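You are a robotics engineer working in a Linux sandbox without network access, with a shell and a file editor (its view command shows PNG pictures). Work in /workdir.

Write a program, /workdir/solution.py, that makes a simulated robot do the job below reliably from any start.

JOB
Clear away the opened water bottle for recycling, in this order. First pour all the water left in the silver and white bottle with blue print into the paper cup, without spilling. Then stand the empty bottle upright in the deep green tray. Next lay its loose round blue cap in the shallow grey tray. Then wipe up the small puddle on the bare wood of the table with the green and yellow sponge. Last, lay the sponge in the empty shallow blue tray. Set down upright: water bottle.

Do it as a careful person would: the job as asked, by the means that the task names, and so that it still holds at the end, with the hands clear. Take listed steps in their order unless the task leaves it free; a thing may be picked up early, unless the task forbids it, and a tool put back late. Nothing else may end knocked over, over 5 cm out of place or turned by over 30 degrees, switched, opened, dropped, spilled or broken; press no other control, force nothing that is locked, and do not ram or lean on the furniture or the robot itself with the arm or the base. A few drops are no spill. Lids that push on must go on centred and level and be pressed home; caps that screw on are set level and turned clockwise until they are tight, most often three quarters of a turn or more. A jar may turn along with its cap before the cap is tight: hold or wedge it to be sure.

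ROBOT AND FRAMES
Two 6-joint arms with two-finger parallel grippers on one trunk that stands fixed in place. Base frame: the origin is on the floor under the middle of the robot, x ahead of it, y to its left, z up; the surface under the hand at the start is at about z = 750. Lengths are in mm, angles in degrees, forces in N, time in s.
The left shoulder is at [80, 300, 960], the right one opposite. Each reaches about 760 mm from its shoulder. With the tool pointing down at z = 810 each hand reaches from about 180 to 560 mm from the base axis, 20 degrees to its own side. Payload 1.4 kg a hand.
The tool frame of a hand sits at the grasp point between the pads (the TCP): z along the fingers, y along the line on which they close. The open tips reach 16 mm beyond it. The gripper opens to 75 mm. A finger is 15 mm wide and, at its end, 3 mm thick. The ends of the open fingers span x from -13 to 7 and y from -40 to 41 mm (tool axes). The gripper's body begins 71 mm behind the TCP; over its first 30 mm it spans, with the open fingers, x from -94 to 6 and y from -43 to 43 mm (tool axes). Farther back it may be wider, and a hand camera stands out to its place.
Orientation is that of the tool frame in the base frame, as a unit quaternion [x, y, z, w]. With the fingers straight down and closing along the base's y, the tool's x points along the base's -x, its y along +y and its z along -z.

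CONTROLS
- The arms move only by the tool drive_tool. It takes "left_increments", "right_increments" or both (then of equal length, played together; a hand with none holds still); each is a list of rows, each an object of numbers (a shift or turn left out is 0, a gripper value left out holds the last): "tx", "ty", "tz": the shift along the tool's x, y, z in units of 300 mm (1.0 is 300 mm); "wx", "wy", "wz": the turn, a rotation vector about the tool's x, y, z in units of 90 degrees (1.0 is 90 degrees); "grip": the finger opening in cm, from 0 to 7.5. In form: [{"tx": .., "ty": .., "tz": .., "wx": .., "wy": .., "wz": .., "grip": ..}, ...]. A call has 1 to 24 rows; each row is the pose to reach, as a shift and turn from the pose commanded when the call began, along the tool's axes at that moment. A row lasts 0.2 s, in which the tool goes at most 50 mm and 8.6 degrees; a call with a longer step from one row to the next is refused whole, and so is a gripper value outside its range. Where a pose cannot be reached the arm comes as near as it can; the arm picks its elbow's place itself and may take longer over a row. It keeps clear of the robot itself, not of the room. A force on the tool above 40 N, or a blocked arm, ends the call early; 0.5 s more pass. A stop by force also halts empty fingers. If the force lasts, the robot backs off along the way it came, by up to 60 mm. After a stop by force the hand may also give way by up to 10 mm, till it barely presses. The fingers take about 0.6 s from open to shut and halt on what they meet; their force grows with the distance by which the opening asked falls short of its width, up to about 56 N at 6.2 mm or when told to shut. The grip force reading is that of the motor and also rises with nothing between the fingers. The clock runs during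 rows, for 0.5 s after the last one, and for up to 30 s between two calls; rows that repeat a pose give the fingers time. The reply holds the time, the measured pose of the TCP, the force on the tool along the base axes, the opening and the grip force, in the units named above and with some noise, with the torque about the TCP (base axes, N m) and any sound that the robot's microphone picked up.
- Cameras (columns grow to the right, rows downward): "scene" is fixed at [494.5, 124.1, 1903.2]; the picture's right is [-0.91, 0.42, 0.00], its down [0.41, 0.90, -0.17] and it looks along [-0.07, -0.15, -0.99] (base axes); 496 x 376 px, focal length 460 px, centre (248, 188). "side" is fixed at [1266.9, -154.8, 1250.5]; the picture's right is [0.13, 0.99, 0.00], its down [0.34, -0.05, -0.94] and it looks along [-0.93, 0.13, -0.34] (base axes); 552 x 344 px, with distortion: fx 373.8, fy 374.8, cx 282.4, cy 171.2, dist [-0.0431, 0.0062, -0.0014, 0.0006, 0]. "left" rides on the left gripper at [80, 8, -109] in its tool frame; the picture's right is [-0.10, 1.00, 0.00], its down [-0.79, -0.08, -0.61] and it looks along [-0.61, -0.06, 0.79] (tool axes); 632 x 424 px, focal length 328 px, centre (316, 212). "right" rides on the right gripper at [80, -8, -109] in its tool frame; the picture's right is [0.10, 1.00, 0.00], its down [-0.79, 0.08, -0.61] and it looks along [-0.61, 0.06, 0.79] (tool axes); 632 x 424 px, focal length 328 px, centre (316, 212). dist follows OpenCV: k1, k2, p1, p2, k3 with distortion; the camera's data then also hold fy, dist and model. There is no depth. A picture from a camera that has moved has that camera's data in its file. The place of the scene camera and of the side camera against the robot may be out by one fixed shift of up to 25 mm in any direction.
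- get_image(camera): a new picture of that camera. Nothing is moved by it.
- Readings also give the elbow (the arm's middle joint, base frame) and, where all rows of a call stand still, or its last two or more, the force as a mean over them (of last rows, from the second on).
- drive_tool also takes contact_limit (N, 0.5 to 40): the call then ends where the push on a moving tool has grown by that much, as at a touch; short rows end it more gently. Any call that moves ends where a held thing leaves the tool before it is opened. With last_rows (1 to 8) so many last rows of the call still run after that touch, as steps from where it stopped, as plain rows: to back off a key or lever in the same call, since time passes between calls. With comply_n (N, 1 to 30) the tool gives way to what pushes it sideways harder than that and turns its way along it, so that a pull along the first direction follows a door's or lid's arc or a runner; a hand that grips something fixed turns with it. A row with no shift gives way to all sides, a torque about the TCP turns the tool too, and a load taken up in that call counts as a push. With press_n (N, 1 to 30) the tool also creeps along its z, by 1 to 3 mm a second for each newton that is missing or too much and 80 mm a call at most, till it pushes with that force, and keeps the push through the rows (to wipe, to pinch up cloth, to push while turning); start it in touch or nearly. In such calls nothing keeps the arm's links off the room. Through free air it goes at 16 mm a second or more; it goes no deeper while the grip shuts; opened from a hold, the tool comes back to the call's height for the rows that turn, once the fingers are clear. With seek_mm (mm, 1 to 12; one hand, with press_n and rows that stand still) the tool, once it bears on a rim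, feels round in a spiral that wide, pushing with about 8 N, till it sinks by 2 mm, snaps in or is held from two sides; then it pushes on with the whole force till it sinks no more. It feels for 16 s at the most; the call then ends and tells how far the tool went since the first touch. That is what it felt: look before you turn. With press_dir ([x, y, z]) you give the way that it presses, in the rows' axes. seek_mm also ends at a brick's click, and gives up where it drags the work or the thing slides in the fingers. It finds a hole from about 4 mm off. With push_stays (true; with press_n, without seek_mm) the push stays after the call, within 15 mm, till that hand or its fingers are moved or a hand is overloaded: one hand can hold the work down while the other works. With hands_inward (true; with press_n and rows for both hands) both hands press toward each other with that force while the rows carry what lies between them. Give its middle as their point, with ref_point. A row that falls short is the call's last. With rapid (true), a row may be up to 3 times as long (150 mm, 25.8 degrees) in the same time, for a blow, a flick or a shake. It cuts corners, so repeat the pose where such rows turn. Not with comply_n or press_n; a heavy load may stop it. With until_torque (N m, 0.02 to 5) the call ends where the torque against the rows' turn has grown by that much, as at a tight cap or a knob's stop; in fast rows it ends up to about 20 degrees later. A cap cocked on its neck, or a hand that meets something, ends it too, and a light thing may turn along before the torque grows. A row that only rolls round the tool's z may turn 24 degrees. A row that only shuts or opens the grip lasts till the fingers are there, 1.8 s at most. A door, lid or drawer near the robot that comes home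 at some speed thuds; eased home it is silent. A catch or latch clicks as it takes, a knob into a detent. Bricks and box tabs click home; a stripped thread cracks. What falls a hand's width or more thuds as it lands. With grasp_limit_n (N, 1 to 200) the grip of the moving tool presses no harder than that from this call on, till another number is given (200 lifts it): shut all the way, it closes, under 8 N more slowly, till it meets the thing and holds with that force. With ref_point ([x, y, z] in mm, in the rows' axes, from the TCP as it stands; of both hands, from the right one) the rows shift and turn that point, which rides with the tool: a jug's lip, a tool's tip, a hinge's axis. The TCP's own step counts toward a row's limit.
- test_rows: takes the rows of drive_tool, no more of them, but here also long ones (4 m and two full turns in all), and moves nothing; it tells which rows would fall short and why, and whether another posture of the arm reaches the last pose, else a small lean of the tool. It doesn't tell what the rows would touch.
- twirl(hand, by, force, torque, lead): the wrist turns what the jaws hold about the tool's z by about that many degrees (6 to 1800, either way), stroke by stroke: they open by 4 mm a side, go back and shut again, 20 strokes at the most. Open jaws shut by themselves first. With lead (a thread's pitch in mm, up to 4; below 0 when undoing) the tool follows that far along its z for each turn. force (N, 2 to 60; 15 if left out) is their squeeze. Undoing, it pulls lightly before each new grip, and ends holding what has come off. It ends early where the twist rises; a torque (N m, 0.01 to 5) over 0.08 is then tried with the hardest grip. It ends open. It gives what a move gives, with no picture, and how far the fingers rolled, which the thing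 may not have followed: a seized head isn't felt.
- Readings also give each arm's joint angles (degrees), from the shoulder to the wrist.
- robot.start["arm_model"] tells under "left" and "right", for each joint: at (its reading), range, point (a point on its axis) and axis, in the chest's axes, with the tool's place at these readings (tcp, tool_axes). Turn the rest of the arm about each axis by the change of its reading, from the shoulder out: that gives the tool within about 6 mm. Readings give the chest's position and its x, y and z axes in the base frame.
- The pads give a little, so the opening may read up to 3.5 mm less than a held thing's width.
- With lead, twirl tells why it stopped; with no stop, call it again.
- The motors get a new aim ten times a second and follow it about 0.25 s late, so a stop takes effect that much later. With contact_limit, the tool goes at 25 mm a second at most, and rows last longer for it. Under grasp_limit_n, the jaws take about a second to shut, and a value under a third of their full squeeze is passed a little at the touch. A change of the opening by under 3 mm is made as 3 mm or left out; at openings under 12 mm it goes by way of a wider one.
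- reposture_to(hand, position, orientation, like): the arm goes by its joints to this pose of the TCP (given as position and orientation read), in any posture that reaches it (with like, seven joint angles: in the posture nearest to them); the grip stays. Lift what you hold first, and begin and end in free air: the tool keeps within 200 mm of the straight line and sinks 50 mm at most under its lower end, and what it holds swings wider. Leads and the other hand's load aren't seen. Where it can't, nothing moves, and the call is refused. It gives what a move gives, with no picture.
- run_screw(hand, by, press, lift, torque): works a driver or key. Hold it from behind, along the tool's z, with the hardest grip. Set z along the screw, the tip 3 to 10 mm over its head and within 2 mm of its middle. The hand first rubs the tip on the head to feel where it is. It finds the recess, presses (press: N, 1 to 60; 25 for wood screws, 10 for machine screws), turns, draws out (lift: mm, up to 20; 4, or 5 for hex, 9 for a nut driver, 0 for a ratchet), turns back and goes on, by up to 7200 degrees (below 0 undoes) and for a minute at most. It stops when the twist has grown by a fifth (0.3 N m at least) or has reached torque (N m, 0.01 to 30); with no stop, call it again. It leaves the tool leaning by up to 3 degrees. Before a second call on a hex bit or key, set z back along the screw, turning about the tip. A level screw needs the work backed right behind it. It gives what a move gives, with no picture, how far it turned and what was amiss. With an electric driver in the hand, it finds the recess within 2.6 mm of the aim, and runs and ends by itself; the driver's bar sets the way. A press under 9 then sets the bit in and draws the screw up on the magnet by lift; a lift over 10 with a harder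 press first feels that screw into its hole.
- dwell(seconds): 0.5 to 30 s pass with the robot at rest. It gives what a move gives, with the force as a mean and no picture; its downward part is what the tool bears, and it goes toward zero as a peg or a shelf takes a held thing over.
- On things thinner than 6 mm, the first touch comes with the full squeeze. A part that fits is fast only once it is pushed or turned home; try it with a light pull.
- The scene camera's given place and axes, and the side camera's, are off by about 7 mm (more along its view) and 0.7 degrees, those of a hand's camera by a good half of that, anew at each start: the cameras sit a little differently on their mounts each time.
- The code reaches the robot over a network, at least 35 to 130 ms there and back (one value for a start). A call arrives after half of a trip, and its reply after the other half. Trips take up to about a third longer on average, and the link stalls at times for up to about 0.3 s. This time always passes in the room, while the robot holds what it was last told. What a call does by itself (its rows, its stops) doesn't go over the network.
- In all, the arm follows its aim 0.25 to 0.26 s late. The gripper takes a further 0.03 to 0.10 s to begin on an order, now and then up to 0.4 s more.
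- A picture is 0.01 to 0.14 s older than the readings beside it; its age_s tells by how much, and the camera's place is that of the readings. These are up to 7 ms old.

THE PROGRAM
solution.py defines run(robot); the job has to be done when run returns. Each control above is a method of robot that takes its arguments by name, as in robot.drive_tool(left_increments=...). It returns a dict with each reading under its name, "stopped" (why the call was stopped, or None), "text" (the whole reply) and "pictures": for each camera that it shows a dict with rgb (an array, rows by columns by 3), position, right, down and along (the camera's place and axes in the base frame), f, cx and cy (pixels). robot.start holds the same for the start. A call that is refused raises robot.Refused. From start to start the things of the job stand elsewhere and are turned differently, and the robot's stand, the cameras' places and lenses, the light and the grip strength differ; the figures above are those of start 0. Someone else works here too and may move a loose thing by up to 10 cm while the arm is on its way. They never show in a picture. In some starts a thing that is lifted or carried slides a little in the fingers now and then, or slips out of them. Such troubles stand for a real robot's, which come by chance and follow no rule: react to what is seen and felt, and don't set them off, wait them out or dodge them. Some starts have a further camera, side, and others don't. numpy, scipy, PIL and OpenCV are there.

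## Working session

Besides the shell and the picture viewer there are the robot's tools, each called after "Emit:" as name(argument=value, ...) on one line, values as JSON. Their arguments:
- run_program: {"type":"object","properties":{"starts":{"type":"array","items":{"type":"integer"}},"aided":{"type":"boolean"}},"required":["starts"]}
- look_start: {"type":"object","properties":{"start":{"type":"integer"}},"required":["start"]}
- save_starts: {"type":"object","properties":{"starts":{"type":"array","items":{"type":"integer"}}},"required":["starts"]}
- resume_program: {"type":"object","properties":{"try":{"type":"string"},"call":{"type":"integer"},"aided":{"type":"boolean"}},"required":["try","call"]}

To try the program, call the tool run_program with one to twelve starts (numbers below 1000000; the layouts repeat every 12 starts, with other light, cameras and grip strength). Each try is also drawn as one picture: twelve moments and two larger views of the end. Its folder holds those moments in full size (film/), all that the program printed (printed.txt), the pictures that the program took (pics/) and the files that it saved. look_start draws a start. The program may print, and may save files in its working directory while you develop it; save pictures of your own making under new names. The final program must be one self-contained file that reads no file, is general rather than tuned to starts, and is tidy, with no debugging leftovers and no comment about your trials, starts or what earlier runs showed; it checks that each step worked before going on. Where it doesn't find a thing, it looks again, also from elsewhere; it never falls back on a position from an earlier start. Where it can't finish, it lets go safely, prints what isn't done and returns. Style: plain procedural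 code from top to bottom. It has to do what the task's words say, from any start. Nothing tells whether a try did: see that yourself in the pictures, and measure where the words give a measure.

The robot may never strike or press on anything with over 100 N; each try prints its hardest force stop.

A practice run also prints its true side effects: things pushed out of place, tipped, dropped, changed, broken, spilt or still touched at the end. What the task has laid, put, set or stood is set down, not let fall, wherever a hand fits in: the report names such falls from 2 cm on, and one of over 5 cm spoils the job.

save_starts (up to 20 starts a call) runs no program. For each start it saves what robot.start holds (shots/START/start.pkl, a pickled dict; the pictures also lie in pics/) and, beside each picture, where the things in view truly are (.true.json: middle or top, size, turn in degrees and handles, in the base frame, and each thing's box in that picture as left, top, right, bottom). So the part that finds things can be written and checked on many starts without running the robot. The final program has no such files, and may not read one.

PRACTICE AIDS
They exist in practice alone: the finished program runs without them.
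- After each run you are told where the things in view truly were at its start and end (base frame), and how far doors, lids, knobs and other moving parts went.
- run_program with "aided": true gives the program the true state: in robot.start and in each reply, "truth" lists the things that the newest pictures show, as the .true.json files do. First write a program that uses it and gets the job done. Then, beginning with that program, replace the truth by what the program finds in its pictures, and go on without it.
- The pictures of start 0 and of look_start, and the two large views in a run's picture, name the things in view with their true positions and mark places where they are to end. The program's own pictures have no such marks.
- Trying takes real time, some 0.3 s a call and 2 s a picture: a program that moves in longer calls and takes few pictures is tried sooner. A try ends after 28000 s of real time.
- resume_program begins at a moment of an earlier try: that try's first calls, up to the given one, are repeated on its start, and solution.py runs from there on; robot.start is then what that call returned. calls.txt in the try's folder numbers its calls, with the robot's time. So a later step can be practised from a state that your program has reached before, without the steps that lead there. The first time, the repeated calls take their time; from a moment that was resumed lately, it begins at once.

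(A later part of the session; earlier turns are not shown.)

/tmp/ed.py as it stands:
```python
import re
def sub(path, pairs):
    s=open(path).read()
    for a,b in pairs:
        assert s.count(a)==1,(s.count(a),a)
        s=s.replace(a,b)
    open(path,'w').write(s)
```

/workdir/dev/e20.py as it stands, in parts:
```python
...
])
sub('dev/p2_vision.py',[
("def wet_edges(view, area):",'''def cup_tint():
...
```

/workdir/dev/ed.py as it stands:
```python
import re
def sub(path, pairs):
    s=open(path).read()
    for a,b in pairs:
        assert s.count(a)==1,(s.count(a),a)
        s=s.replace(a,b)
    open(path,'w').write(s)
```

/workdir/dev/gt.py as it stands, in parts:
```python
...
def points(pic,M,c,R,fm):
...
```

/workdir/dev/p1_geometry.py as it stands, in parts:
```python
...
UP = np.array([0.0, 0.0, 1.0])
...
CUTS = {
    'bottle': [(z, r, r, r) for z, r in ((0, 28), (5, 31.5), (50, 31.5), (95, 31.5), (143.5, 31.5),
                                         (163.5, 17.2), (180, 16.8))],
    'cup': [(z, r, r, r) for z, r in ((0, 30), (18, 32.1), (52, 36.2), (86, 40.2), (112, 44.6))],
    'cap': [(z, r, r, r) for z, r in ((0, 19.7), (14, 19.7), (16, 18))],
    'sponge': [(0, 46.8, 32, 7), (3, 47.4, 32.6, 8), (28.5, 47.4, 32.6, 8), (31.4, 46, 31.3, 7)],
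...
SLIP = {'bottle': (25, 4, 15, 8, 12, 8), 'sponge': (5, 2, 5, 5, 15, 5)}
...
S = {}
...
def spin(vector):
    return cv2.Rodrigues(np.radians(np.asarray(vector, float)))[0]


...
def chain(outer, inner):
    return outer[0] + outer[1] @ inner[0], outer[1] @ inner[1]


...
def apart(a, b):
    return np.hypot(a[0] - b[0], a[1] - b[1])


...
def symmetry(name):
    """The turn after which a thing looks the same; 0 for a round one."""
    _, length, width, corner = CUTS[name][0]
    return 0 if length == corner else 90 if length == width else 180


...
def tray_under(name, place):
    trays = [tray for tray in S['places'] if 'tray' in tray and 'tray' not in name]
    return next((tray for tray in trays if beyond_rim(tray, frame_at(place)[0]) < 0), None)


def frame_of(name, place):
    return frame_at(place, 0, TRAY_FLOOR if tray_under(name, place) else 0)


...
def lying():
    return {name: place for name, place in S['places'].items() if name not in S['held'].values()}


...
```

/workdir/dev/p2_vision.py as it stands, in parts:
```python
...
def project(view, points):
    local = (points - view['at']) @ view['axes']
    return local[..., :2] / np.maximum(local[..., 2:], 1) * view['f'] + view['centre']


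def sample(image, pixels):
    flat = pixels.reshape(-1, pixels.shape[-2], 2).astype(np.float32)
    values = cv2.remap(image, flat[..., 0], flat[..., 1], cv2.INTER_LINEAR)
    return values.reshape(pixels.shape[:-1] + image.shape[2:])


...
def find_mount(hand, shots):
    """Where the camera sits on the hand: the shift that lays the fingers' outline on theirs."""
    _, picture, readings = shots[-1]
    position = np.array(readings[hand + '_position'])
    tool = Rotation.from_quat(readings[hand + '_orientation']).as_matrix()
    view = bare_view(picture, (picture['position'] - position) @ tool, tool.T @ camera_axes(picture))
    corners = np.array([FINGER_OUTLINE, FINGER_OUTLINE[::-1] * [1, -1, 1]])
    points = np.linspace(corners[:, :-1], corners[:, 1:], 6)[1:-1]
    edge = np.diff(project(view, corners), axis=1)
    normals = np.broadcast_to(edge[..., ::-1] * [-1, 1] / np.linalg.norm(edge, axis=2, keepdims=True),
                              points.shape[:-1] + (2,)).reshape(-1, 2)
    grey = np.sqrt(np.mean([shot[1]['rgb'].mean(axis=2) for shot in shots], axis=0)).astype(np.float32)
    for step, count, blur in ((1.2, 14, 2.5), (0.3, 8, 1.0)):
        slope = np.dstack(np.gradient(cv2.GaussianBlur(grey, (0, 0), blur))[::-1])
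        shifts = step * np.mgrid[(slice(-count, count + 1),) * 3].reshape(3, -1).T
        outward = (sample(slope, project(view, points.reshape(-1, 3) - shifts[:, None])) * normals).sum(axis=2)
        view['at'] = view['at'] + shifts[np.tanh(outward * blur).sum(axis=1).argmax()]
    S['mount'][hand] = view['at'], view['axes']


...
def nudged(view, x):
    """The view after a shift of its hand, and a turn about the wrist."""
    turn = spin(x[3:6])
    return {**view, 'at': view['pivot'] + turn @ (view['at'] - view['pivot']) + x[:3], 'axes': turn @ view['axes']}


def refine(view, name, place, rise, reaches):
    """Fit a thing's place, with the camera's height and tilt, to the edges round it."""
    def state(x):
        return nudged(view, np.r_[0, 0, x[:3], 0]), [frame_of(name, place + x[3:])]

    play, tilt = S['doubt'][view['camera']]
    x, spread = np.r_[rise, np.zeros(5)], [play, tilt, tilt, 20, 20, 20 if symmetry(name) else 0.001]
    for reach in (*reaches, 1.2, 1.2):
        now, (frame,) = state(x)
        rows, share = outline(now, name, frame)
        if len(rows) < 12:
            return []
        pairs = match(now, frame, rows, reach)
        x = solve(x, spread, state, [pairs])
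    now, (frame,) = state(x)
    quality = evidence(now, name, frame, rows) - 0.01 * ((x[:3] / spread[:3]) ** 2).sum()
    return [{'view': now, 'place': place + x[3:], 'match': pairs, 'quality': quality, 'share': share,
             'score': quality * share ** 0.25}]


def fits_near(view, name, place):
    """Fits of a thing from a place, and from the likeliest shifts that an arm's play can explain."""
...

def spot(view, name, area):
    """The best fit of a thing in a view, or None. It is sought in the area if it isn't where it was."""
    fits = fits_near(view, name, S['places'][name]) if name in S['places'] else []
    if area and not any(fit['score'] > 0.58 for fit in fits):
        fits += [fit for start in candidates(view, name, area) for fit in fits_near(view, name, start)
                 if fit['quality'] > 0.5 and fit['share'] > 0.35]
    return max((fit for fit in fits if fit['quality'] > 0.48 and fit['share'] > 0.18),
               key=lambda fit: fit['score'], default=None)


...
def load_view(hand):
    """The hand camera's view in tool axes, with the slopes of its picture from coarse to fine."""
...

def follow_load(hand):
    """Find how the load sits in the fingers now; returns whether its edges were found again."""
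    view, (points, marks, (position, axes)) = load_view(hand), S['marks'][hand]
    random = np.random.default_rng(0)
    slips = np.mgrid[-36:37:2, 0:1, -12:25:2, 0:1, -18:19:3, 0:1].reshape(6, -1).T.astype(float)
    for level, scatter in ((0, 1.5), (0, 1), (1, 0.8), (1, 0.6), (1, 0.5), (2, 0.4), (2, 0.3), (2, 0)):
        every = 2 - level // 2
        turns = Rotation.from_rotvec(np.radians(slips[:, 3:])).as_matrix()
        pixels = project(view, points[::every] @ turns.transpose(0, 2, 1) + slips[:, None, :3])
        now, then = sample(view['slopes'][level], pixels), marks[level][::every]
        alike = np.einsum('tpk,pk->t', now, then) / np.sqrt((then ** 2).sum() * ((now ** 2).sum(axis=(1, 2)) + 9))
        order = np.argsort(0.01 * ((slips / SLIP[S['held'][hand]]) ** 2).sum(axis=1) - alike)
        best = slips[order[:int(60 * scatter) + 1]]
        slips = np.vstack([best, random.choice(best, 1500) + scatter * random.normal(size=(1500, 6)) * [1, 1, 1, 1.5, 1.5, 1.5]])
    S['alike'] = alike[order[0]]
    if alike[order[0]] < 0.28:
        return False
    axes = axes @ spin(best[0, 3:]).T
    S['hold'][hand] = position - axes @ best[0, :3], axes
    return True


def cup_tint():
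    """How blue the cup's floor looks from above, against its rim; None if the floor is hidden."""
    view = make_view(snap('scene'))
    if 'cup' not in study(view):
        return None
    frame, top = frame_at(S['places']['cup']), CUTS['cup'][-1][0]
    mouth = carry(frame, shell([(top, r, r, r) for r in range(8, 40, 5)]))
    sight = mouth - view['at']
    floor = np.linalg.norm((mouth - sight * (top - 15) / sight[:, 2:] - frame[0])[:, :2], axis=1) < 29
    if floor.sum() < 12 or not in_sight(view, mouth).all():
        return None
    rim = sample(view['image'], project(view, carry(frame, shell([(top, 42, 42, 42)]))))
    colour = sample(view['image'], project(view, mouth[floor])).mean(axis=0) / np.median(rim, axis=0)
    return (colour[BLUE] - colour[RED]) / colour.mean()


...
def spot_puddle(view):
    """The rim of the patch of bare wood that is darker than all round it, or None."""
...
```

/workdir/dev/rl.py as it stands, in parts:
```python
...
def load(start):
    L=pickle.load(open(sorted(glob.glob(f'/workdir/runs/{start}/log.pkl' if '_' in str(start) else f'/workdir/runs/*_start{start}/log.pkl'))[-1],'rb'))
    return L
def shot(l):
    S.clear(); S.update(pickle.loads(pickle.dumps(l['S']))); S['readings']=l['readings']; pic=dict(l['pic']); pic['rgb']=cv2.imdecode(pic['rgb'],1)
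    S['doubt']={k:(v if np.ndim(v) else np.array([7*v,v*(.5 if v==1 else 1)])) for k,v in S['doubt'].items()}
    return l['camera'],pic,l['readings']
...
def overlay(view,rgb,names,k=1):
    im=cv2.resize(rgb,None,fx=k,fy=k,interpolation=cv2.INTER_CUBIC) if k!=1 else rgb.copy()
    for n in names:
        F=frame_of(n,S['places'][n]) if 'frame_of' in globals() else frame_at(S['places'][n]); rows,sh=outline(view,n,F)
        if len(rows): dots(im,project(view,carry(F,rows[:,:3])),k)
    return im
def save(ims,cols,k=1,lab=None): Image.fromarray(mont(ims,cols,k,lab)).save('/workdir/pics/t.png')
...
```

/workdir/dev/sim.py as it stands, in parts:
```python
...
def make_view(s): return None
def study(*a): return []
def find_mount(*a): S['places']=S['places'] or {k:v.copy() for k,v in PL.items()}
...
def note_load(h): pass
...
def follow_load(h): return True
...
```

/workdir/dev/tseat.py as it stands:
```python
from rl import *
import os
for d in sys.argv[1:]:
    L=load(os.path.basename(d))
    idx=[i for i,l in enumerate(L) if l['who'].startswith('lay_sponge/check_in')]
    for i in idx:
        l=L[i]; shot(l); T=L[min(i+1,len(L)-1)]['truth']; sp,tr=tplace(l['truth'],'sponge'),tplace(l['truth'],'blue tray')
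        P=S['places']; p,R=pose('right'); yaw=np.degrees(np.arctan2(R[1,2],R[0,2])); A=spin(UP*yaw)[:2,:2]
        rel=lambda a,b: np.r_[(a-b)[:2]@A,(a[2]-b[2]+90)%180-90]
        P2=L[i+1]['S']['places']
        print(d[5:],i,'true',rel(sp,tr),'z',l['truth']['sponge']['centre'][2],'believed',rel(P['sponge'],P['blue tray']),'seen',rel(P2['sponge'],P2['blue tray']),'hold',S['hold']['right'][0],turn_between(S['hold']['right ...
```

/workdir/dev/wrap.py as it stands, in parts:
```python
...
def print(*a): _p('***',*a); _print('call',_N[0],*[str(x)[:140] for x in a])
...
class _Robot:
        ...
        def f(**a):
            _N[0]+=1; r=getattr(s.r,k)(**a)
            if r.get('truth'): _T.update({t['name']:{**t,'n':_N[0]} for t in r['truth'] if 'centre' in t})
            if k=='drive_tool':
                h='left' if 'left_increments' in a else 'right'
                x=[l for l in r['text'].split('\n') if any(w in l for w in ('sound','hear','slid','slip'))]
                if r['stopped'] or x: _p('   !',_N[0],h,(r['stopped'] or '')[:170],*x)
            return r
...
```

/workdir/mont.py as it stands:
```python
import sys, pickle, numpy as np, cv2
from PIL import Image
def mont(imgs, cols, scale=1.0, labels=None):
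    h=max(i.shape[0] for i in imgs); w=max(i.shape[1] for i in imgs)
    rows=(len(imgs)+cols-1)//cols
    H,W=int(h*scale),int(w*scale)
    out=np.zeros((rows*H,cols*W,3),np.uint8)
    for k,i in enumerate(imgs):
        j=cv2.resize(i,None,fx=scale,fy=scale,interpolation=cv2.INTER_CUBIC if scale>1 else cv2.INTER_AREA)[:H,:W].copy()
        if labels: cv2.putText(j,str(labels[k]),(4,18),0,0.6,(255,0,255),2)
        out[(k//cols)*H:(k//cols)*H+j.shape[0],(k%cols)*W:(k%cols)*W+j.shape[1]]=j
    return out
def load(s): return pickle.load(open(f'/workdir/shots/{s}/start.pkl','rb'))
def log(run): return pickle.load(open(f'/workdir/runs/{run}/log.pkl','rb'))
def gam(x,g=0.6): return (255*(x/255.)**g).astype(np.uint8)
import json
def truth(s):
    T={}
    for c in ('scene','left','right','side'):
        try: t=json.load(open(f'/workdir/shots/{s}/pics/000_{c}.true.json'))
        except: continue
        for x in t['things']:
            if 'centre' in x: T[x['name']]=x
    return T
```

```bash
cd /workdir && for s in 101 104 105; do echo == $s; awk '/grip .* left 0/{f=1} f' runs/009_start$s/dev.txt | sed 's/ d \[.*//' | head -13 | cut -c1-190; done
```

```text
== 101
 grip 43 left 0 -> 60.5 59.9
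 go 45 pour/fetch left 8 t 48.5 at [438.3 178.6 896.6] err [ -5.9   0.8 -13.2] 2.5 F [-0.1, -0.5, -5.6] w 60.1 59.9
  load 17 pour/fetch/check_load bottle False 0.26 [0. 0. 0.] [0. 0. 0.]
  load 18 pour/fetch/check_load bottle False 0.26 [0. 0. 0.] [0. 0. 0.]
*** pour: the bottle has shifted too far in the fingers
  load 19 pour/fetch bottle False 0.28 [0. 0. 0.] [0. 0. 0.]
  load 20 pour/fetch bottle False 0.28 [0. 0. 0.] [0. 0. 0.]
 go 50 pour/fetch/put_aside/travel left 9 t 59.4 at [475.6 143.7 901.6] err [-2.4  2.7  1.7] 1.1 F [-4.1, 4.5, 1.9] w 60.1 60.2
 go 51 pour/fetch/put_aside/set_down/creep left 1 t 60.2 at [477.  142.3 895.3] err [ 0.9 -0.9  1. ] 0.2 F [-2.7, 1.5, 1.1] w 60.1 59.7
 go 52 pour/fetch/put_aside/set_down/creep left 1 t 61.0 at [480.3 141.3 889.6] err [ 3.8 -1.3  2.7] 0.7 F [-1.2, 0.2, 2.0] w 60.1 59.4
 go 53 pour/fetch/put_aside/set_down/creep left 1 t 61.8 at [482.5 141.3 888.9] err [ 5.5 -0.7  9.3] 1.9 F [1.1, 0.2, 2.7] w 60.1 60.0
 go 54 pour/fetch/put_aside/set_down/creep left 2 t 62.8 at [484.7 138.9 888.1] err [ 7.3 -2.6 15.9] 3.3 F [-1.2, 2.0, 5.8] w 60.1 59.5
 go 55 pour/fetch/put_aside/set_down/creep left 3 t 64.0 at [488.6 137.6 886.4] err [10.6 -3.3 21.6] 4.9 F [0.3, 0.3, 7.7] w 60.1 59.1
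== 104
 grip 44 left 0 -> 60.5 59.1
   ! 46 left stopped in row 8 (left hand): the held thing left the tool; the commanded pose is now the measured one
 go 46 pour/fetch left 8 t 47.3 at [501.4 171.4 916.6] err [ 5.6 -1.5  7.6] 1.7 F [0.8, -0.6, 2.1] w 30.5 57.8
*** pour: the left arm was stopped: stopped in row 8 (left hand): the held thing left the tool; the commanded pose is now the measured one
  load 17 pour/fetch bottle False 0.16 [0. 0. 0.] [0. 0. 0.]
  load 18 pour/fetch bottle False 0.19 [0. 0. 0.] [0. 0. 0.]
 go 49 pour/fetch/put_aside/travel left 3 t 52.7 at [489.4 172.5 918.3] err [13.4 -0.1 19.4] 4.2 F [2.2, -0.4, 0.8] w 30.2 59.0
 go 50 pour/fetch/put_aside/set_down/creep left 1 t 53.4 at [488.5 172.1 918.5] err [ 0.8 -0.4  6.9] 0.9 F [2.2, 0.4, 3.6] w 30.2 58.5
 go 51 pour/fetch/put_aside/set_down/creep left 2 t 54.4 at [488.3 171.9 918.7] err [ 2.3 -0.6 14. ] 2.8 F [0.7, 0.9, 6.6] w 30.5 58.4
 go 52 pour/fetch/put_aside/set_down/creep left 2 t 55.4 at [491.7 170.4 917.8] err [ 7.4 -2.1 19.8] 4.2 F [-0.3, 0.4, 8.9] w 30.2 58.3
   ! 53 left stopped in row 3 (left hand): the arm was blocked; the commanded pose is now the measured one
 go 53 pour/fetch/put_aside/set_down/creep left 3 t 57.0 at [495.5 170.7 920.3] err [12.8 -1.9 29.2] 6.1 F [0.6, -0.4, -0.6] w 30.2 57.6
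*** pour: the left arm was stopped: stopped in row 3 (left hand): the arm was blocked; the commanded pose is now the measured one
== 105
 grip 46 left 0 -> 60.1 59.5
 grip 49 left 75.0 -> 75.0 0.1
 go 49 pour/fetch left 8 t 48.1 at [535.4 185.6 890.7] err [ -4.6   1.5 -18.4] 2.7 F [0.4, 0.2, -3.5] w 75.0 0.1
*** pour: the bottle slipped out of the fingers
  look 19 pour/fetch/find scene  -> cup,spong,cap,grey ,blue  
 go 51 pour/fetch/find/travel left 14 t 51.8 at [ 419.9  212.2 1016.9] err [ 0.1 -0.3 11.7] 2.8 F [-5.7, 1.8, -3.3] w 75.0 0.1
  look 20 pour/fetch/find left bottle -> bottl,cup,grey  
 go 53 pour/fetch/travel left 15 t 56.5 at [436.8 191.6 884.5] err [ 2.  -0.6  3.8] 0.4 F [-0.7, 0.6, 4.0] w 75.0 0.0
  look 21 pour/fetch/stays left bottle -> bottl 
 go 55 pour/fetch/home_in/creep left 1 t 57.5 at [439.1 188.1 874.1] err [-4.3  1.7 -4.8] 0.8 F [-1.9, 0.3, 3.1] w 75.0 0.0
 go 56 pour/fetch/home_in/creep left 1 t 58.2 at [451.6 189.1 878.4] err [ 1.7 -1.2  1.9] 0.8 F [-1.4, -1.2, 0.7] w 75.0 0.1
 go 57 pour/fetch/home_in/creep left 1 t 59.0 at [454.8 195.2 872.2] err [-1.6  1.1 -1.7] 0.4 F [-3.4, 1.1, 1.0] w 75.0 0.2
 go 58 pour/fetch/home_in/creep left 1 t 59.8 at [463.9 197.  873.5] err [ 0.9 -0.9  2. ] 0.2 F [-3.3, 0.3, 4.4] w 75.0 0.1
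```

```bash
cd /workdir && ./py dev/tseat.py runs/009_start10[235678] runs/009_start11*; grep -n "lay_sponge" runs/009_start103/dev.txt | grep -v "creep right" | cut -c1-210 | head -30; cat > dev/tov.py <<'EOF'
from rl import *
ims=[];lab=[]
for a in sys.argv[3:]:
    s,ii=a.split(':'); L=load(s)
    for i in ii.split(','):
        l=L[int(i)]; sh=shot(l); v=make_view(sh); f=study(v,[n for n in sys.argv[2].split(',') if n]); ims.append(overlay(v,gam(sh[1]['rgb'],.85),f)); lab.append(f'{s}:{i} '+l['who'][-28:])
save(ims,int(sys.argv[1]),1 if int(sys.argv[1])<3 else .7,lab)
EOF
```

```text
009_start102 113 true [ 1.7  2.5 -1.7] z 768.0 believed [-0.  -1.   0.1] seen [0.2 1.  0.1] hold [-7.  -0.5 31.8] [ 0.5  1.3 -1.2]
009_start103 106 true [ 2.  -1.  -0.4] z 771.0 believed [ 1.4  0.1 -0. ] seen [ -49.6 -131.1  -89.5] hold [-5.4  0.  32.7] [-0.9  2.2 -0. ]
009_start105 120 true [ 0.6 -1.3  1.9] z 768.0 believed [ 0.3  0.4 -0.2] seen [-0.1 -1.2  2.1] hold [-5.4  0.5 33.6] [0.3 0.5 1.3]
009_start106 101 true [ 1.3 -0.5  0. ] z 768.0 believed [ 0.  -0.6  0.1] seen [ 0.7 -0.   0.2] hold [-5.1  0.  30.9] [ 0.2 -0.3  0.2]
009_start107 104 true [-0.5  2.2  2.8] z 768.0 believed [0.8 0.5 0.1] seen [-1.2  1.3  2.4] hold [-6.9  0.4 30.6] [0.9 2.4 1.1]
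009_start108 105 true [1.  2.  0.4] z 768.0 believed [1.7 0.1 0.1] seen [-0.3  1.   1.3] hold [-4.7 -0.5 31.5] [ 0.1  0.8 -0.3]
009_start110 106 true [ 2.  -0.  -0.1] z 768.0 believed [ 0.9 -0.6  0. ] seen [0.3 0.1 0.4] hold [-5.5 -0.1 31. ] [-0.5  1.8  1.3]
009_start111 104 true [ 1.7  3.7 -0. ] z 768.0 believed [ 2.3 -0.4  0. ] seen [ 1.   4.2 -0.5] hold [-6.   0.3 29.3] [-0.   0.9  0.4]
242:  load 97 lay_sponge/fetch sponge True 0.43 [-2.1 -0.4  5.9] [ 1.1 -1.3  0.6]
243:  look 98 lay_sponge/find scene  -> bottl,cup,cap,green,grey  
244: go 264 lay_sponge/find/travel right 8 t 320.2 at [ 428.9 -200.9  888.9] err [-0.6 -2.4 -7.5] 1.1 F [1.8, 0.8, -1.3] w 45.1 5.3
245:  look 99 lay_sponge/find right blue tray -> blue   d [-2.6  1.1  0. ] tilt [ 0.8  2.5 -1. ]
246: go 266 lay_sponge/travel right 8 t 322.6 at [ 436.2 -357.4  837.5] err [1.6 0.2 0.3] 0.6 F [3.1, 0.7, -1.6] w 45.1 5.5
247:  load 100 lay_sponge/check_load sponge True 0.45 [-1.7  0.7  5.7] [-0.8 -1.  -0.6]
248:  look 101 lay_sponge/stays right blue tray -> blue   d [-0.   2.9 -2.8] tilt [ 0.8  2.7 -1. ]
254:  look 102 lay_sponge/home_in/stays right blue tray -> blue   d [ 0.7  0.  -0.1] tilt [ 0.8  2.8 -1. ]
257:  look 103 lay_sponge/home_in/stays right blue tray -> blue   d [-0.2 -0.4 -0.9] tilt [ 0.7  2.8 -1. ]
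259:  look 104 lay_sponge/home_in/stays right blue tray -> blue   d [ 0.  -0.3  0.6] tilt [ 0.7  3.  -1. ]
260:  load 105 lay_sponge/check_load sponge True 0.48 [-1.8  0.   6.4] [ 1.1 -2.1  0.2]
270: go 290 lay_sponge/set_down right 3 t 340.1 at [ 473.9 -360.5  782.7] err [ 1.7 -1.7  4. ] 0.5 F [2.4, 0.3, 3.0] w 45.1 6.1
271: go 291 lay_sponge/set_down right 2 t 341.1 at [ 473.4 -358.5  782.2] err [ 1.2  0.2 -3.5] 0.5 F [2.1, -1.0, 1.0] w 45.1 5.4
277: go 297 lay_sponge/set_down right 6 t 347.3 at [ 443.1 -360.6  837.8] err [ 6.3 -1.3  4.7] 1.1 F [6.5, -0.1, -1.4] w 74.9 0.0
279:  look 106 lay_sponge/check_in right sponge+blue tray -> spong,blue   d [ 7.2  0.9 -3.6] tilt [ 0.7  3.1 -1. ] MOVED sponge[-17.7  -2.4  -1.3] MOVED blue tray[ 33.4 128.7  88.2]
280:*** lay_sponge: the sponge is not in the blue tray
282:  look 107 lay_sponge/fetch/find scene  -> bottl,cup,cap,spong,green,grey   MOVED sponge[14.9  0.6 -1.9]
283: go 302 lay_sponge/fetch/find/travel right 4 t 353.2 at [ 400.5 -351.8  912.5] err [-4.4 -1.8  2.4] 0.5 F [0.5, -1.8, 0.1] w 74.9 0.1
284:  look 108 lay_sponge/fetch/find right sponge -> spong,cap  d [ 0.6 -1.6 -7.1] tilt [ 1.   3.2 -1. ]
285: go 304 lay_sponge/fetch/travel right 4 t 355.5 at [ 438.1 -354.   837.5] err [2.2 2.1 3. ] 0.6 F [-0.5, 0.3, 2.3] w 74.9 0.0
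286:  look 109 lay_sponge/fetch/stays right sponge -> spong,blue   d [2.4 1.2 6.8] tilt [ 0.9  3.2 -1. ] MOVED sponge[-22.4  -4.6   1.5]
287:*** lay_sponge: the sponge has been moved
289:  look 110 lay_sponge/fetch/find scene  -> bottl,cup,cap,spong,green,grey   MOVED sponge[18.3 -0.2 -2.7]
290: go 308 lay_sponge/fetch/find/travel right 4 t 359.9 at [ 399.3 -349.2  911.5] err [-5.6  0.9  1.4] 0.6 F [-7.2, 1.5, -1.9] w 74.9 0.0
291:  look 111 lay_sponge/fetch/find right sponge -> spong,cap  d [-0.9 -1.6 -5.9] tilt [ 1.   3.5 -1. ]
292: go 310 lay_sponge/fetch/travel right 4 t 362.2 at [ 438.  -355.8  839.1] err [1.9 0.5 4.6] 0.2 F [0.4, 0.7, 2.6] w 74.9 0.1
293:  look 112 lay_sponge/fetch/stays right sponge -> spong,cap,blue   d [-0.1  2.   6.8] tilt [ 0.9  3.5 -1. ] MOVED sponge[-24.3  -4.    1.5]
294:*** lay_sponge: the sponge has been moved
296:  look 113 lay_sponge/fetch/find scene  -> bottl,cup,cap,spong,green,grey   MOVED sponge[20.  -0.6 -2.8]
297: go 314 lay_sponge/fetch/find/travel right 4 t 367.1 at [ 400.4 -351.8  912.6] err [-4.3 -1.8  2.5] 0.8 F [-6.0, -0.4, -1.5] w 74.9 0.0
```

```bash
cd /workdir && rm -f pics/t.png; ./py dev/tov.py 2 "sponge" 009_start103:104,106,108,109
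```

```text
(no output)
```

View /workdir/pics/t.png

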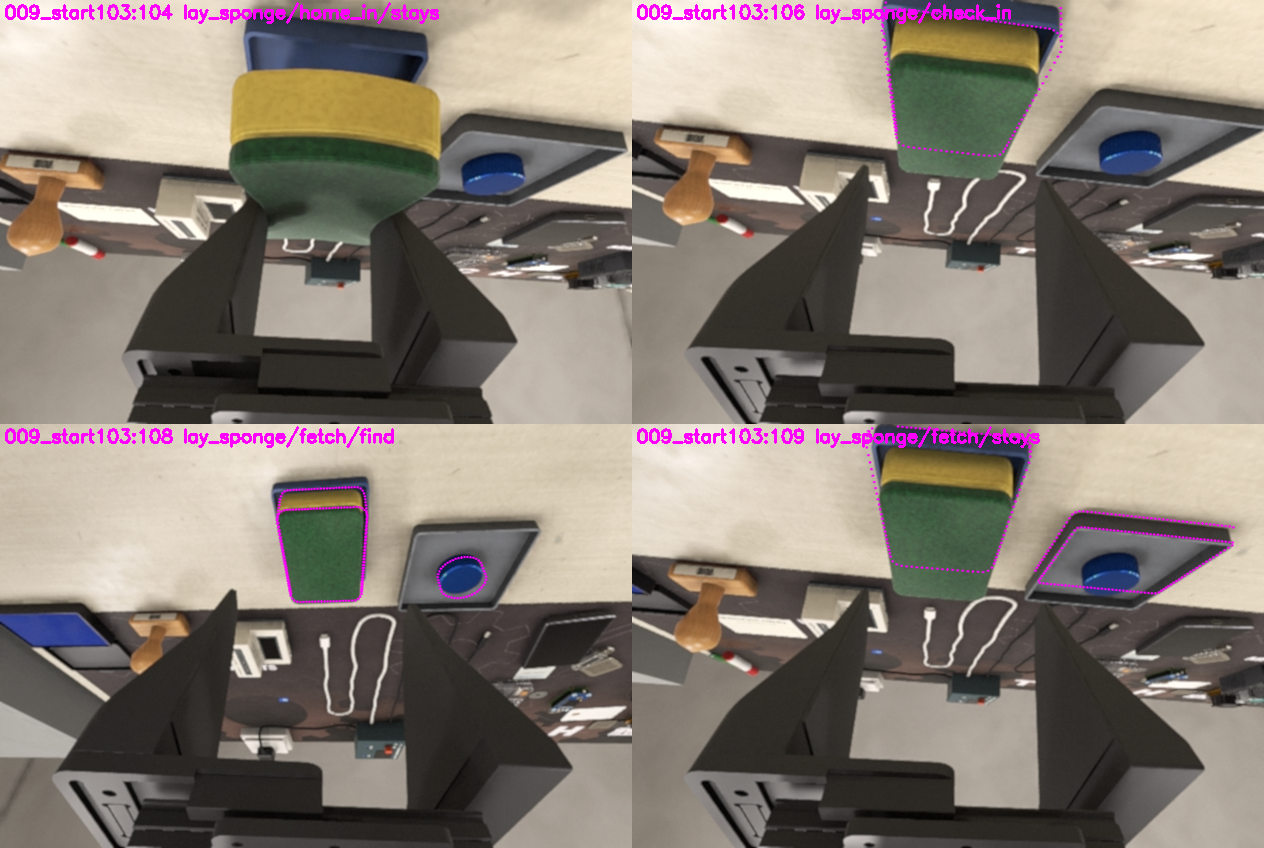

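```bash
cd /workdir && cat > dev/tmem.py <<'EOF'
from rl import *
import tracemalloc,time,resource
L=load('009_start102')
def m(tag,f):
    tracemalloc.start(); t=time.process_time(); r=f(); print(tag,'MB',tracemalloc.get_traced_memory()[1]>>20,'s',round(time.process_time()-t,2)); tracemalloc.stop(); return r
sh=[shot(l) for l in L[:3]]; m('mount',lambda:find_mount('left',sh[::-1]))
i=[i for i,l in enumerate(L) if l['camera']=='scene'][0]; s=shot(L[i]); v=m('view',lambda:make_view(s)); m('study all',lambda:study(v,CUTS)); m('puddle',lambda:spot_puddle(v))
i=[i for i,l in enumerate(L) if 'home_in' in l['who']][0]; s=shot(L[i]); v=make_view(s); m('study hand',lambda:study(v,['bottle']))
for step in ('pour','wipe'):
    i=[i for i,l in enumerate(L) if l['who']==step+'/fetch/check_load'][0]; h=L[i]['camera']
    s=shot(L[i-1]); snap=lambda c:s; m('note',lambda:note_load(h)); print(len(S['marks'][h][0])); s=(h,{**L[i]['pic'],'rgb':cv2.imdecode(L[i]['pic']['rgb'],1)},0); m('follow',lambda:follow_load(h))
print('rss',resource.getrusage(0).ru_maxrss>>10)
EOF
./py dev/tmem.py; cat py
```

```text
mount MB 108 s 0.23
view MB 16 s 0.03
study all MB 49 s 5.55
puddle MB 12 s 0.05
study hand MB 40 s 0.18
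#!/bin/bash
PYTHONPATH=$PYTHONPATH:/workdir:/workdir/dev OMP_NUM_THREADS=1 OPENBLAS_NUM_THREADS=1 exec python3 "$@"Traceback (most recent call last):
  File "/workdir/dev/tmem.py", line 11, in <module>
    s=shot(L[i-1]); snap=lambda c:s; m('note',lambda:note_load(h)); print(len(S['marks'][h][0])); s=(h,{**L[i]['pic'],'rgb':cv2.imdecode(L[i]['pic']['rgb'],1)},0); m('follow',lambda:follow_load(h))
                                     ~^^^^^^^^^^^^^^^^^^^^^^^^^^^^
  File "/workdir/dev/tmem.py", line 5, in m
    tracemalloc.start(); t=time.process_time(); r=f(); print(tag,'MB',tracemalloc.get_traced_memory()[1]>>20,'s',round(time.process_time()-t,2)); tracemalloc.stop(); return r
                                                  ~^^
  File "/workdir/dev/tmem.py", line 11, in <lambda>
    s=shot(L[i-1]); snap=lambda c:s; m('note',lambda:note_load(h)); print(len(S['marks'][h][0])); s=(h,{**L[i]['pic'],'rgb':cv2.imdecode(L[i]['pic']['rgb'],1)},0); m('follow',lambda:follow_load(h))
                                                     ~~~~~~~~~^^^
  File "<string>", line 786, in note_load
  File "<string>", line 771, in load_view
  File "<string>", line 445, in snap
KeyError: 'robot'
```

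```bash
cd /workdir && sed -i 's/; snap=lambda c:s/; import rl; rl.snap=lambda c:s/' dev/tmem.py && ./py dev/tmem.py | tail -7; python3 -c "
import numpy,cv2,resource
from scipy.spatial.transform import Rotation
print(resource.getrusage(0).ru_maxrss>>10)"
```

```text
mount MB 108 s 0.23
view MB 16 s 0.03
study all MB 49 s 5.61
puddle MB 12 s 0.05
study hand MB 40 s 0.18
77Traceback (most recent call last):
  File "/workdir/dev/tmem.py", line 11, in <module>
    s=shot(L[i-1]); import rl; rl.snap=lambda c:s; m('note',lambda:note_load(h)); print(len(S['marks'][h][0])); s=(h,{**L[i]['pic'],'rgb':cv2.imdecode(L[i]['pic']['rgb'],1)},0); m('follow',lambda:follow_load(h))
                                                   ~^^^^^^^^^^^^^^^^^^^^^^^^^^^^
  File "/workdir/dev/tmem.py", line 5, in m
    tracemalloc.start(); t=time.process_time(); r=f(); print(tag,'MB',tracemalloc.get_traced_memory()[1]>>20,'s',round(time.process_time()-t,2)); tracemalloc.stop(); return r
                                                  ~^^
  File "/workdir/dev/tmem.py", line 11, in <lambda>
    s=shot(L[i-1]); import rl; rl.snap=lambda c:s; m('note',lambda:note_load(h)); print(len(S['marks'][h][0])); s=(h,{**L[i]['pic'],'rgb':cv2.imdecode(L[i]['pic']['rgb'],1)},0); m('follow',lambda:follow_load(h))
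                                                                   ~~~~~~~~~^^^
  File "<string>", line 795, in note_load
KeyError: 'marks'
```

```bash
cd /workdir && sed -i "s/; import rl; rl.snap/; S['marks']={}; import rl; rl.snap/" dev/tmem.py && ./py dev/tmem.py | tail -7
```

```text
note MB 69 s 0.12
1486
follow MB 531 s 1.89
note MB 83 s 0.13
818
follow MB 298 s 0.93
rss 706
```

```bash
cd /workdir && cat > dev/e22.py <<'EOF'
from ed import sub
s=open('dev/p2_vision.py').read()
a=s.index("def follow_load(hand):"); b=s.index("def cup_tint():")
s=s[:a]+'''def resemblance(view, level, points, then, slips):
    """How well the slopes noted at these points are met again after each slip (shift and turn)."""
    turns = Rotation.from_rotvec(np.radians(slips[:, 3:])).as_matrix()
    now = sample(view['slopes'][level], project(view, points @ turns.transpose(0, 2, 1) + slips[:, None, :3]))
    return np.einsum('tpk,pk->t', now, then) / np.sqrt((then ** 2).sum() * ((now ** 2).sum(axis=(1, 2)) + 9))


def follow_load(hand):
    """Find how the load sits in the fingers now; returns whether its edges were found again."""
    name, view, (points, marks, (position, axes)) = S['held'][hand], load_view(hand), S['marks'][hand]
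    random = np.random.default_rng(0)
    slips = np.mgrid[-36:37:2, 0:1, -12:25:2, 0:1, -18:19:3, 0:1].reshape(6, -1).T.astype(float)
    for level, scatter in ((0, 1.5), (0, 1), (1, 0.8), (1, 0.6), (1, 0.5), (2, 0.4), (2, 0.3), (2, 0)):
        every = len(points) // (300 + 200 * level) + 1
        alike = np.concatenate([resemblance(view, level, points[::every], marks[level][::every], some)
                                for some in np.array_split(slips, len(slips) // 300)])
        order = np.argsort(0.01 * ((slips / SLIP[name]) ** 2).sum(axis=1) - alike)
        best = slips[order[:int(60 * scatter) + 1]]
        slips = np.vstack([best, random.choice(best, 1500) + random.normal(0, scatter, (1500, 6)) * np.repeat([1, 1.5], 3)])
    S['alike'] = alike[order[0]]
    if alike[order[0]] < (0.36 if name == 'bottle' else 0.28):
        return False
    axes = axes @ spin(best[0, 3:]).T
    S['hold'][hand] = position - axes @ best[0, :3], axes
    if np.linalg.norm(best[0, :3]) > 10:
        note_load(hand)
    return True


'''+s[b:]
open('dev/p2_vision.py','w').write(s)
sub('dev/p2_vision.py',[
("""        outward = (sample(slope, project(view, points.reshape(-1, 3) - shifts[:, None])) * normals).sum(axis=2)
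""","""        outward = np.vstack([(sample(slope, project(view, points.reshape(-1, 3) - some[:, None])) * normals).sum(axis=2)
                             for some in np.array_split(shifts, 10)])
"""),
('''    """Fit a thing's place, with the camera's height and tilt, to the edges round it."""
    def state(x):
        return nudged(view, np.r_[0, 0, x[:3], 0]), [frame_of(name, place + x[3:])]

    play, tilt = S['doubt'][view['camera']]
    x, spread = np.r_[rise, np.zeros(5)], [play, tilt, tilt, 20, 20, 20 if symmetry(name) else 0.001]
''','''    """Fit a thing's place and slant, with the camera's height and tilt, to the edges round it."""
    def state(x):
        slant = np.r_[x[6:], 0]
        propped = UP * (abs(np.radians(x[6:])) @ CUTS[name][0][2:0:-1]), spin(slant)
        return nudged(view, np.r_[0, 0, x[:3], 0]), [chain(frame_of(name, place + x[3:6]), propped)]

    play, tilt = S['doubt'][view['camera']]
    on_rim = 3 if name == 'sponge' and tray_under(name, place) and view['camera'] != 'scene' else 0.001
    x, spread = np.r_[rise, np.zeros(7)], [play, tilt, tilt, 20, 20, 20 if symmetry(name) else 0.001, on_rim, on_rim]
'''),
("'place': place + x[3:], 'match'","'place': place + x[3:6], 'slant': x[6:], 'match'"),
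("""                 if fit['quality'] > 0.5 and fit['share'] > 0.35]
""","""                 if fit['quality'] > 0.5 and fit['share'] > 0.35 and vacant(name, fit['place'])]
"""),
("def spot(view, name, area):",'''def vacant(name, place):
    """Whether a thing could lie here: no tray lies in a tray, and no other thing in another."""
    return all(apart(place, there) > 45 for other, there in lying().items()
               if other != name and ('tray' in other) == ('tray' in name))


def spot(view, name, area):'''),
])
EOF
./py dev/e22.py && ./py dev/tmem.py | tail -5; cat > dev/tslant.py <<'EOF'
from rl import *
import os
for d in sys.argv[1:]:
    L=load(os.path.basename(d))
    idx=[i for i,l in enumerate(L) if l['who'].startswith('lay_sponge/check_in') and l['camera']=='right']
    if '103' in d: idx+=[108,109]
    for i in idx:
        v=make_view(shot(L[i])); 
        if i>idx[0]: S['places']['blue tray']=L[idx[0]]['S']['places']['blue tray']
        fs=sorted(fits_near(v,'sponge',S['places']['sponge']),key=lambda f:-f['score'])
        print(d[5:],i,'z',L[i]['truth']['sponge']['centre'][2],*[f"{f['score']:.2f} {(f['place']-S['places']['sponge'])[:2]} {f['slant']} |" for f in fs[:3]])
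EOF
./py dev/tslant.py runs/008* runs/009_start10[235678] runs/009_start11*
```

```text
follow MB 83 s 0.81
note MB 83 s 0.14
818
follow MB 29 s 0.51
rss 254
008_start30 106 z 768.0 0.76 [-4.2 -3.9] [0.8 0.7] | 0.76 [-2.7 -2.7] [1.9 0.5] | 0.76 [-4.4 -3.9] [1.3 1.1] |
008_start31 100 z 768.0 0.69 [-4.2 -3.5] [-0.7  0.7] | 0.69 [-4.3 -3.6] [-0.7  0.7] | 0.68 [-4.  -3.6] [-0.7  0.7] |
008_start33 120 z 771.0 0.61 [-1.1  8.3] [ 0.7 -0.9] | 0.57 [0.4 2.4] [-0.1 -2.5] | 0.53 [-1.1  4.8] [ 0.1 -1.7] |
008_start34 101 z 768.0 0.81 [ 0.1 -1.1] [0.5 0.3] | 0.80 [-0.2 -2.4] [0.8 0.6] | 0.79 [-0.3 -2.6] [0.9 0.6] |
008_start35 101 z 768.0 0.83 [ 0.  -2.3] [-1.1 -0.2] | 0.79 [-2.1 -2.8] [-1.5  0.3] | 0.79 [-2.2 -2.8] [-1.5  0.3] |
008_start38 106 z 768.0 0.85 [0.6 0.8] [ 0.7 -0.9] | 0.84 [0.6 1.2] [ 0.6 -0.9] | 0.84 [0.6 1.4] [ 0.6 -0.8] |
009_start102 113 z 768.0 0.67 [-5.2 -0.7] [2.7 1. ] | 0.60 [-4.7 -1.7] [ 2.  -0.9] | 0.60 [-4.7 -1.5] [ 1.6 -0.8] |
009_start103 106 z 771.0 0.65 [-1.8 -2.6] [-0.  -3.6] | 0.49 [ 1.9 -3. ] [-1.9 -2.2] | 0.48 [ 0.4 -3. ] [-1.2 -2.2] |
009_start103 108 z 771.0 0.82 [3.2 5.2] [-1.  -1.3] | 0.82 [1.7 5.3] [-1.3 -1.3] | 0.82 [4.5 5.1] [-0.8 -1.3] |
009_start103 109 z 771.0 0.66 [ 3.3 -4.6] [-0.5 -3. ] | 0.63 [ 6.4 -4.5] [ 0.  -2.9] | 0.55 [ 4.  -4.8] [ 0.2 -2.8] |
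009_start105 120 z 768.0 0.81 [-3.2  3.8] [-0.9  0.1] | 0.81 [-3.1  3.6] [-0.8  0.1] | 0.81 [-2.8  3. ] [-0.9 -0.1] |
009_start106 101 z 768.0 0.83 [-0.8 -2.4] [1.  0.2] | 0.82 [-0.9 -2.6] [1.1 0.3] | 0.82 [-1.  -2.7] [0.9 0.3] |
009_start107 104 z 768.0 0.78 [-5.1 -2.3] [-0.5  0.3] | 0.74 [-8.5 -3.6] [-0.1  1.2] | 0.74 [-7.7 -3.4] [-0.3  1. ] |
009_start108 105 z 768.0 0.77 [-0.9 -1.9] [-0.5 -0.4] | 0.75 [-4.3 -2.4] [0.2 0.5] | 0.75 [-4.6 -2.5] [0.3 0.5] |
009_start110 106 z 768.0 0.81 [0.1 0.8] [ 0.5 -1.3] | 0.81 [0.1 0.7] [ 0.5 -1.3] | 0.81 [0.  0.9] [ 0.5 -1.3] |
009_start111 104 z 768.0 0.75 [ 0.1 -3.3] [-1.5 -0.5] | 0.71 [ 2.3 -3. ] [-1.4 -2. ] | 0.66 [-6.5 -5.8] [0.1 2. ] |
```

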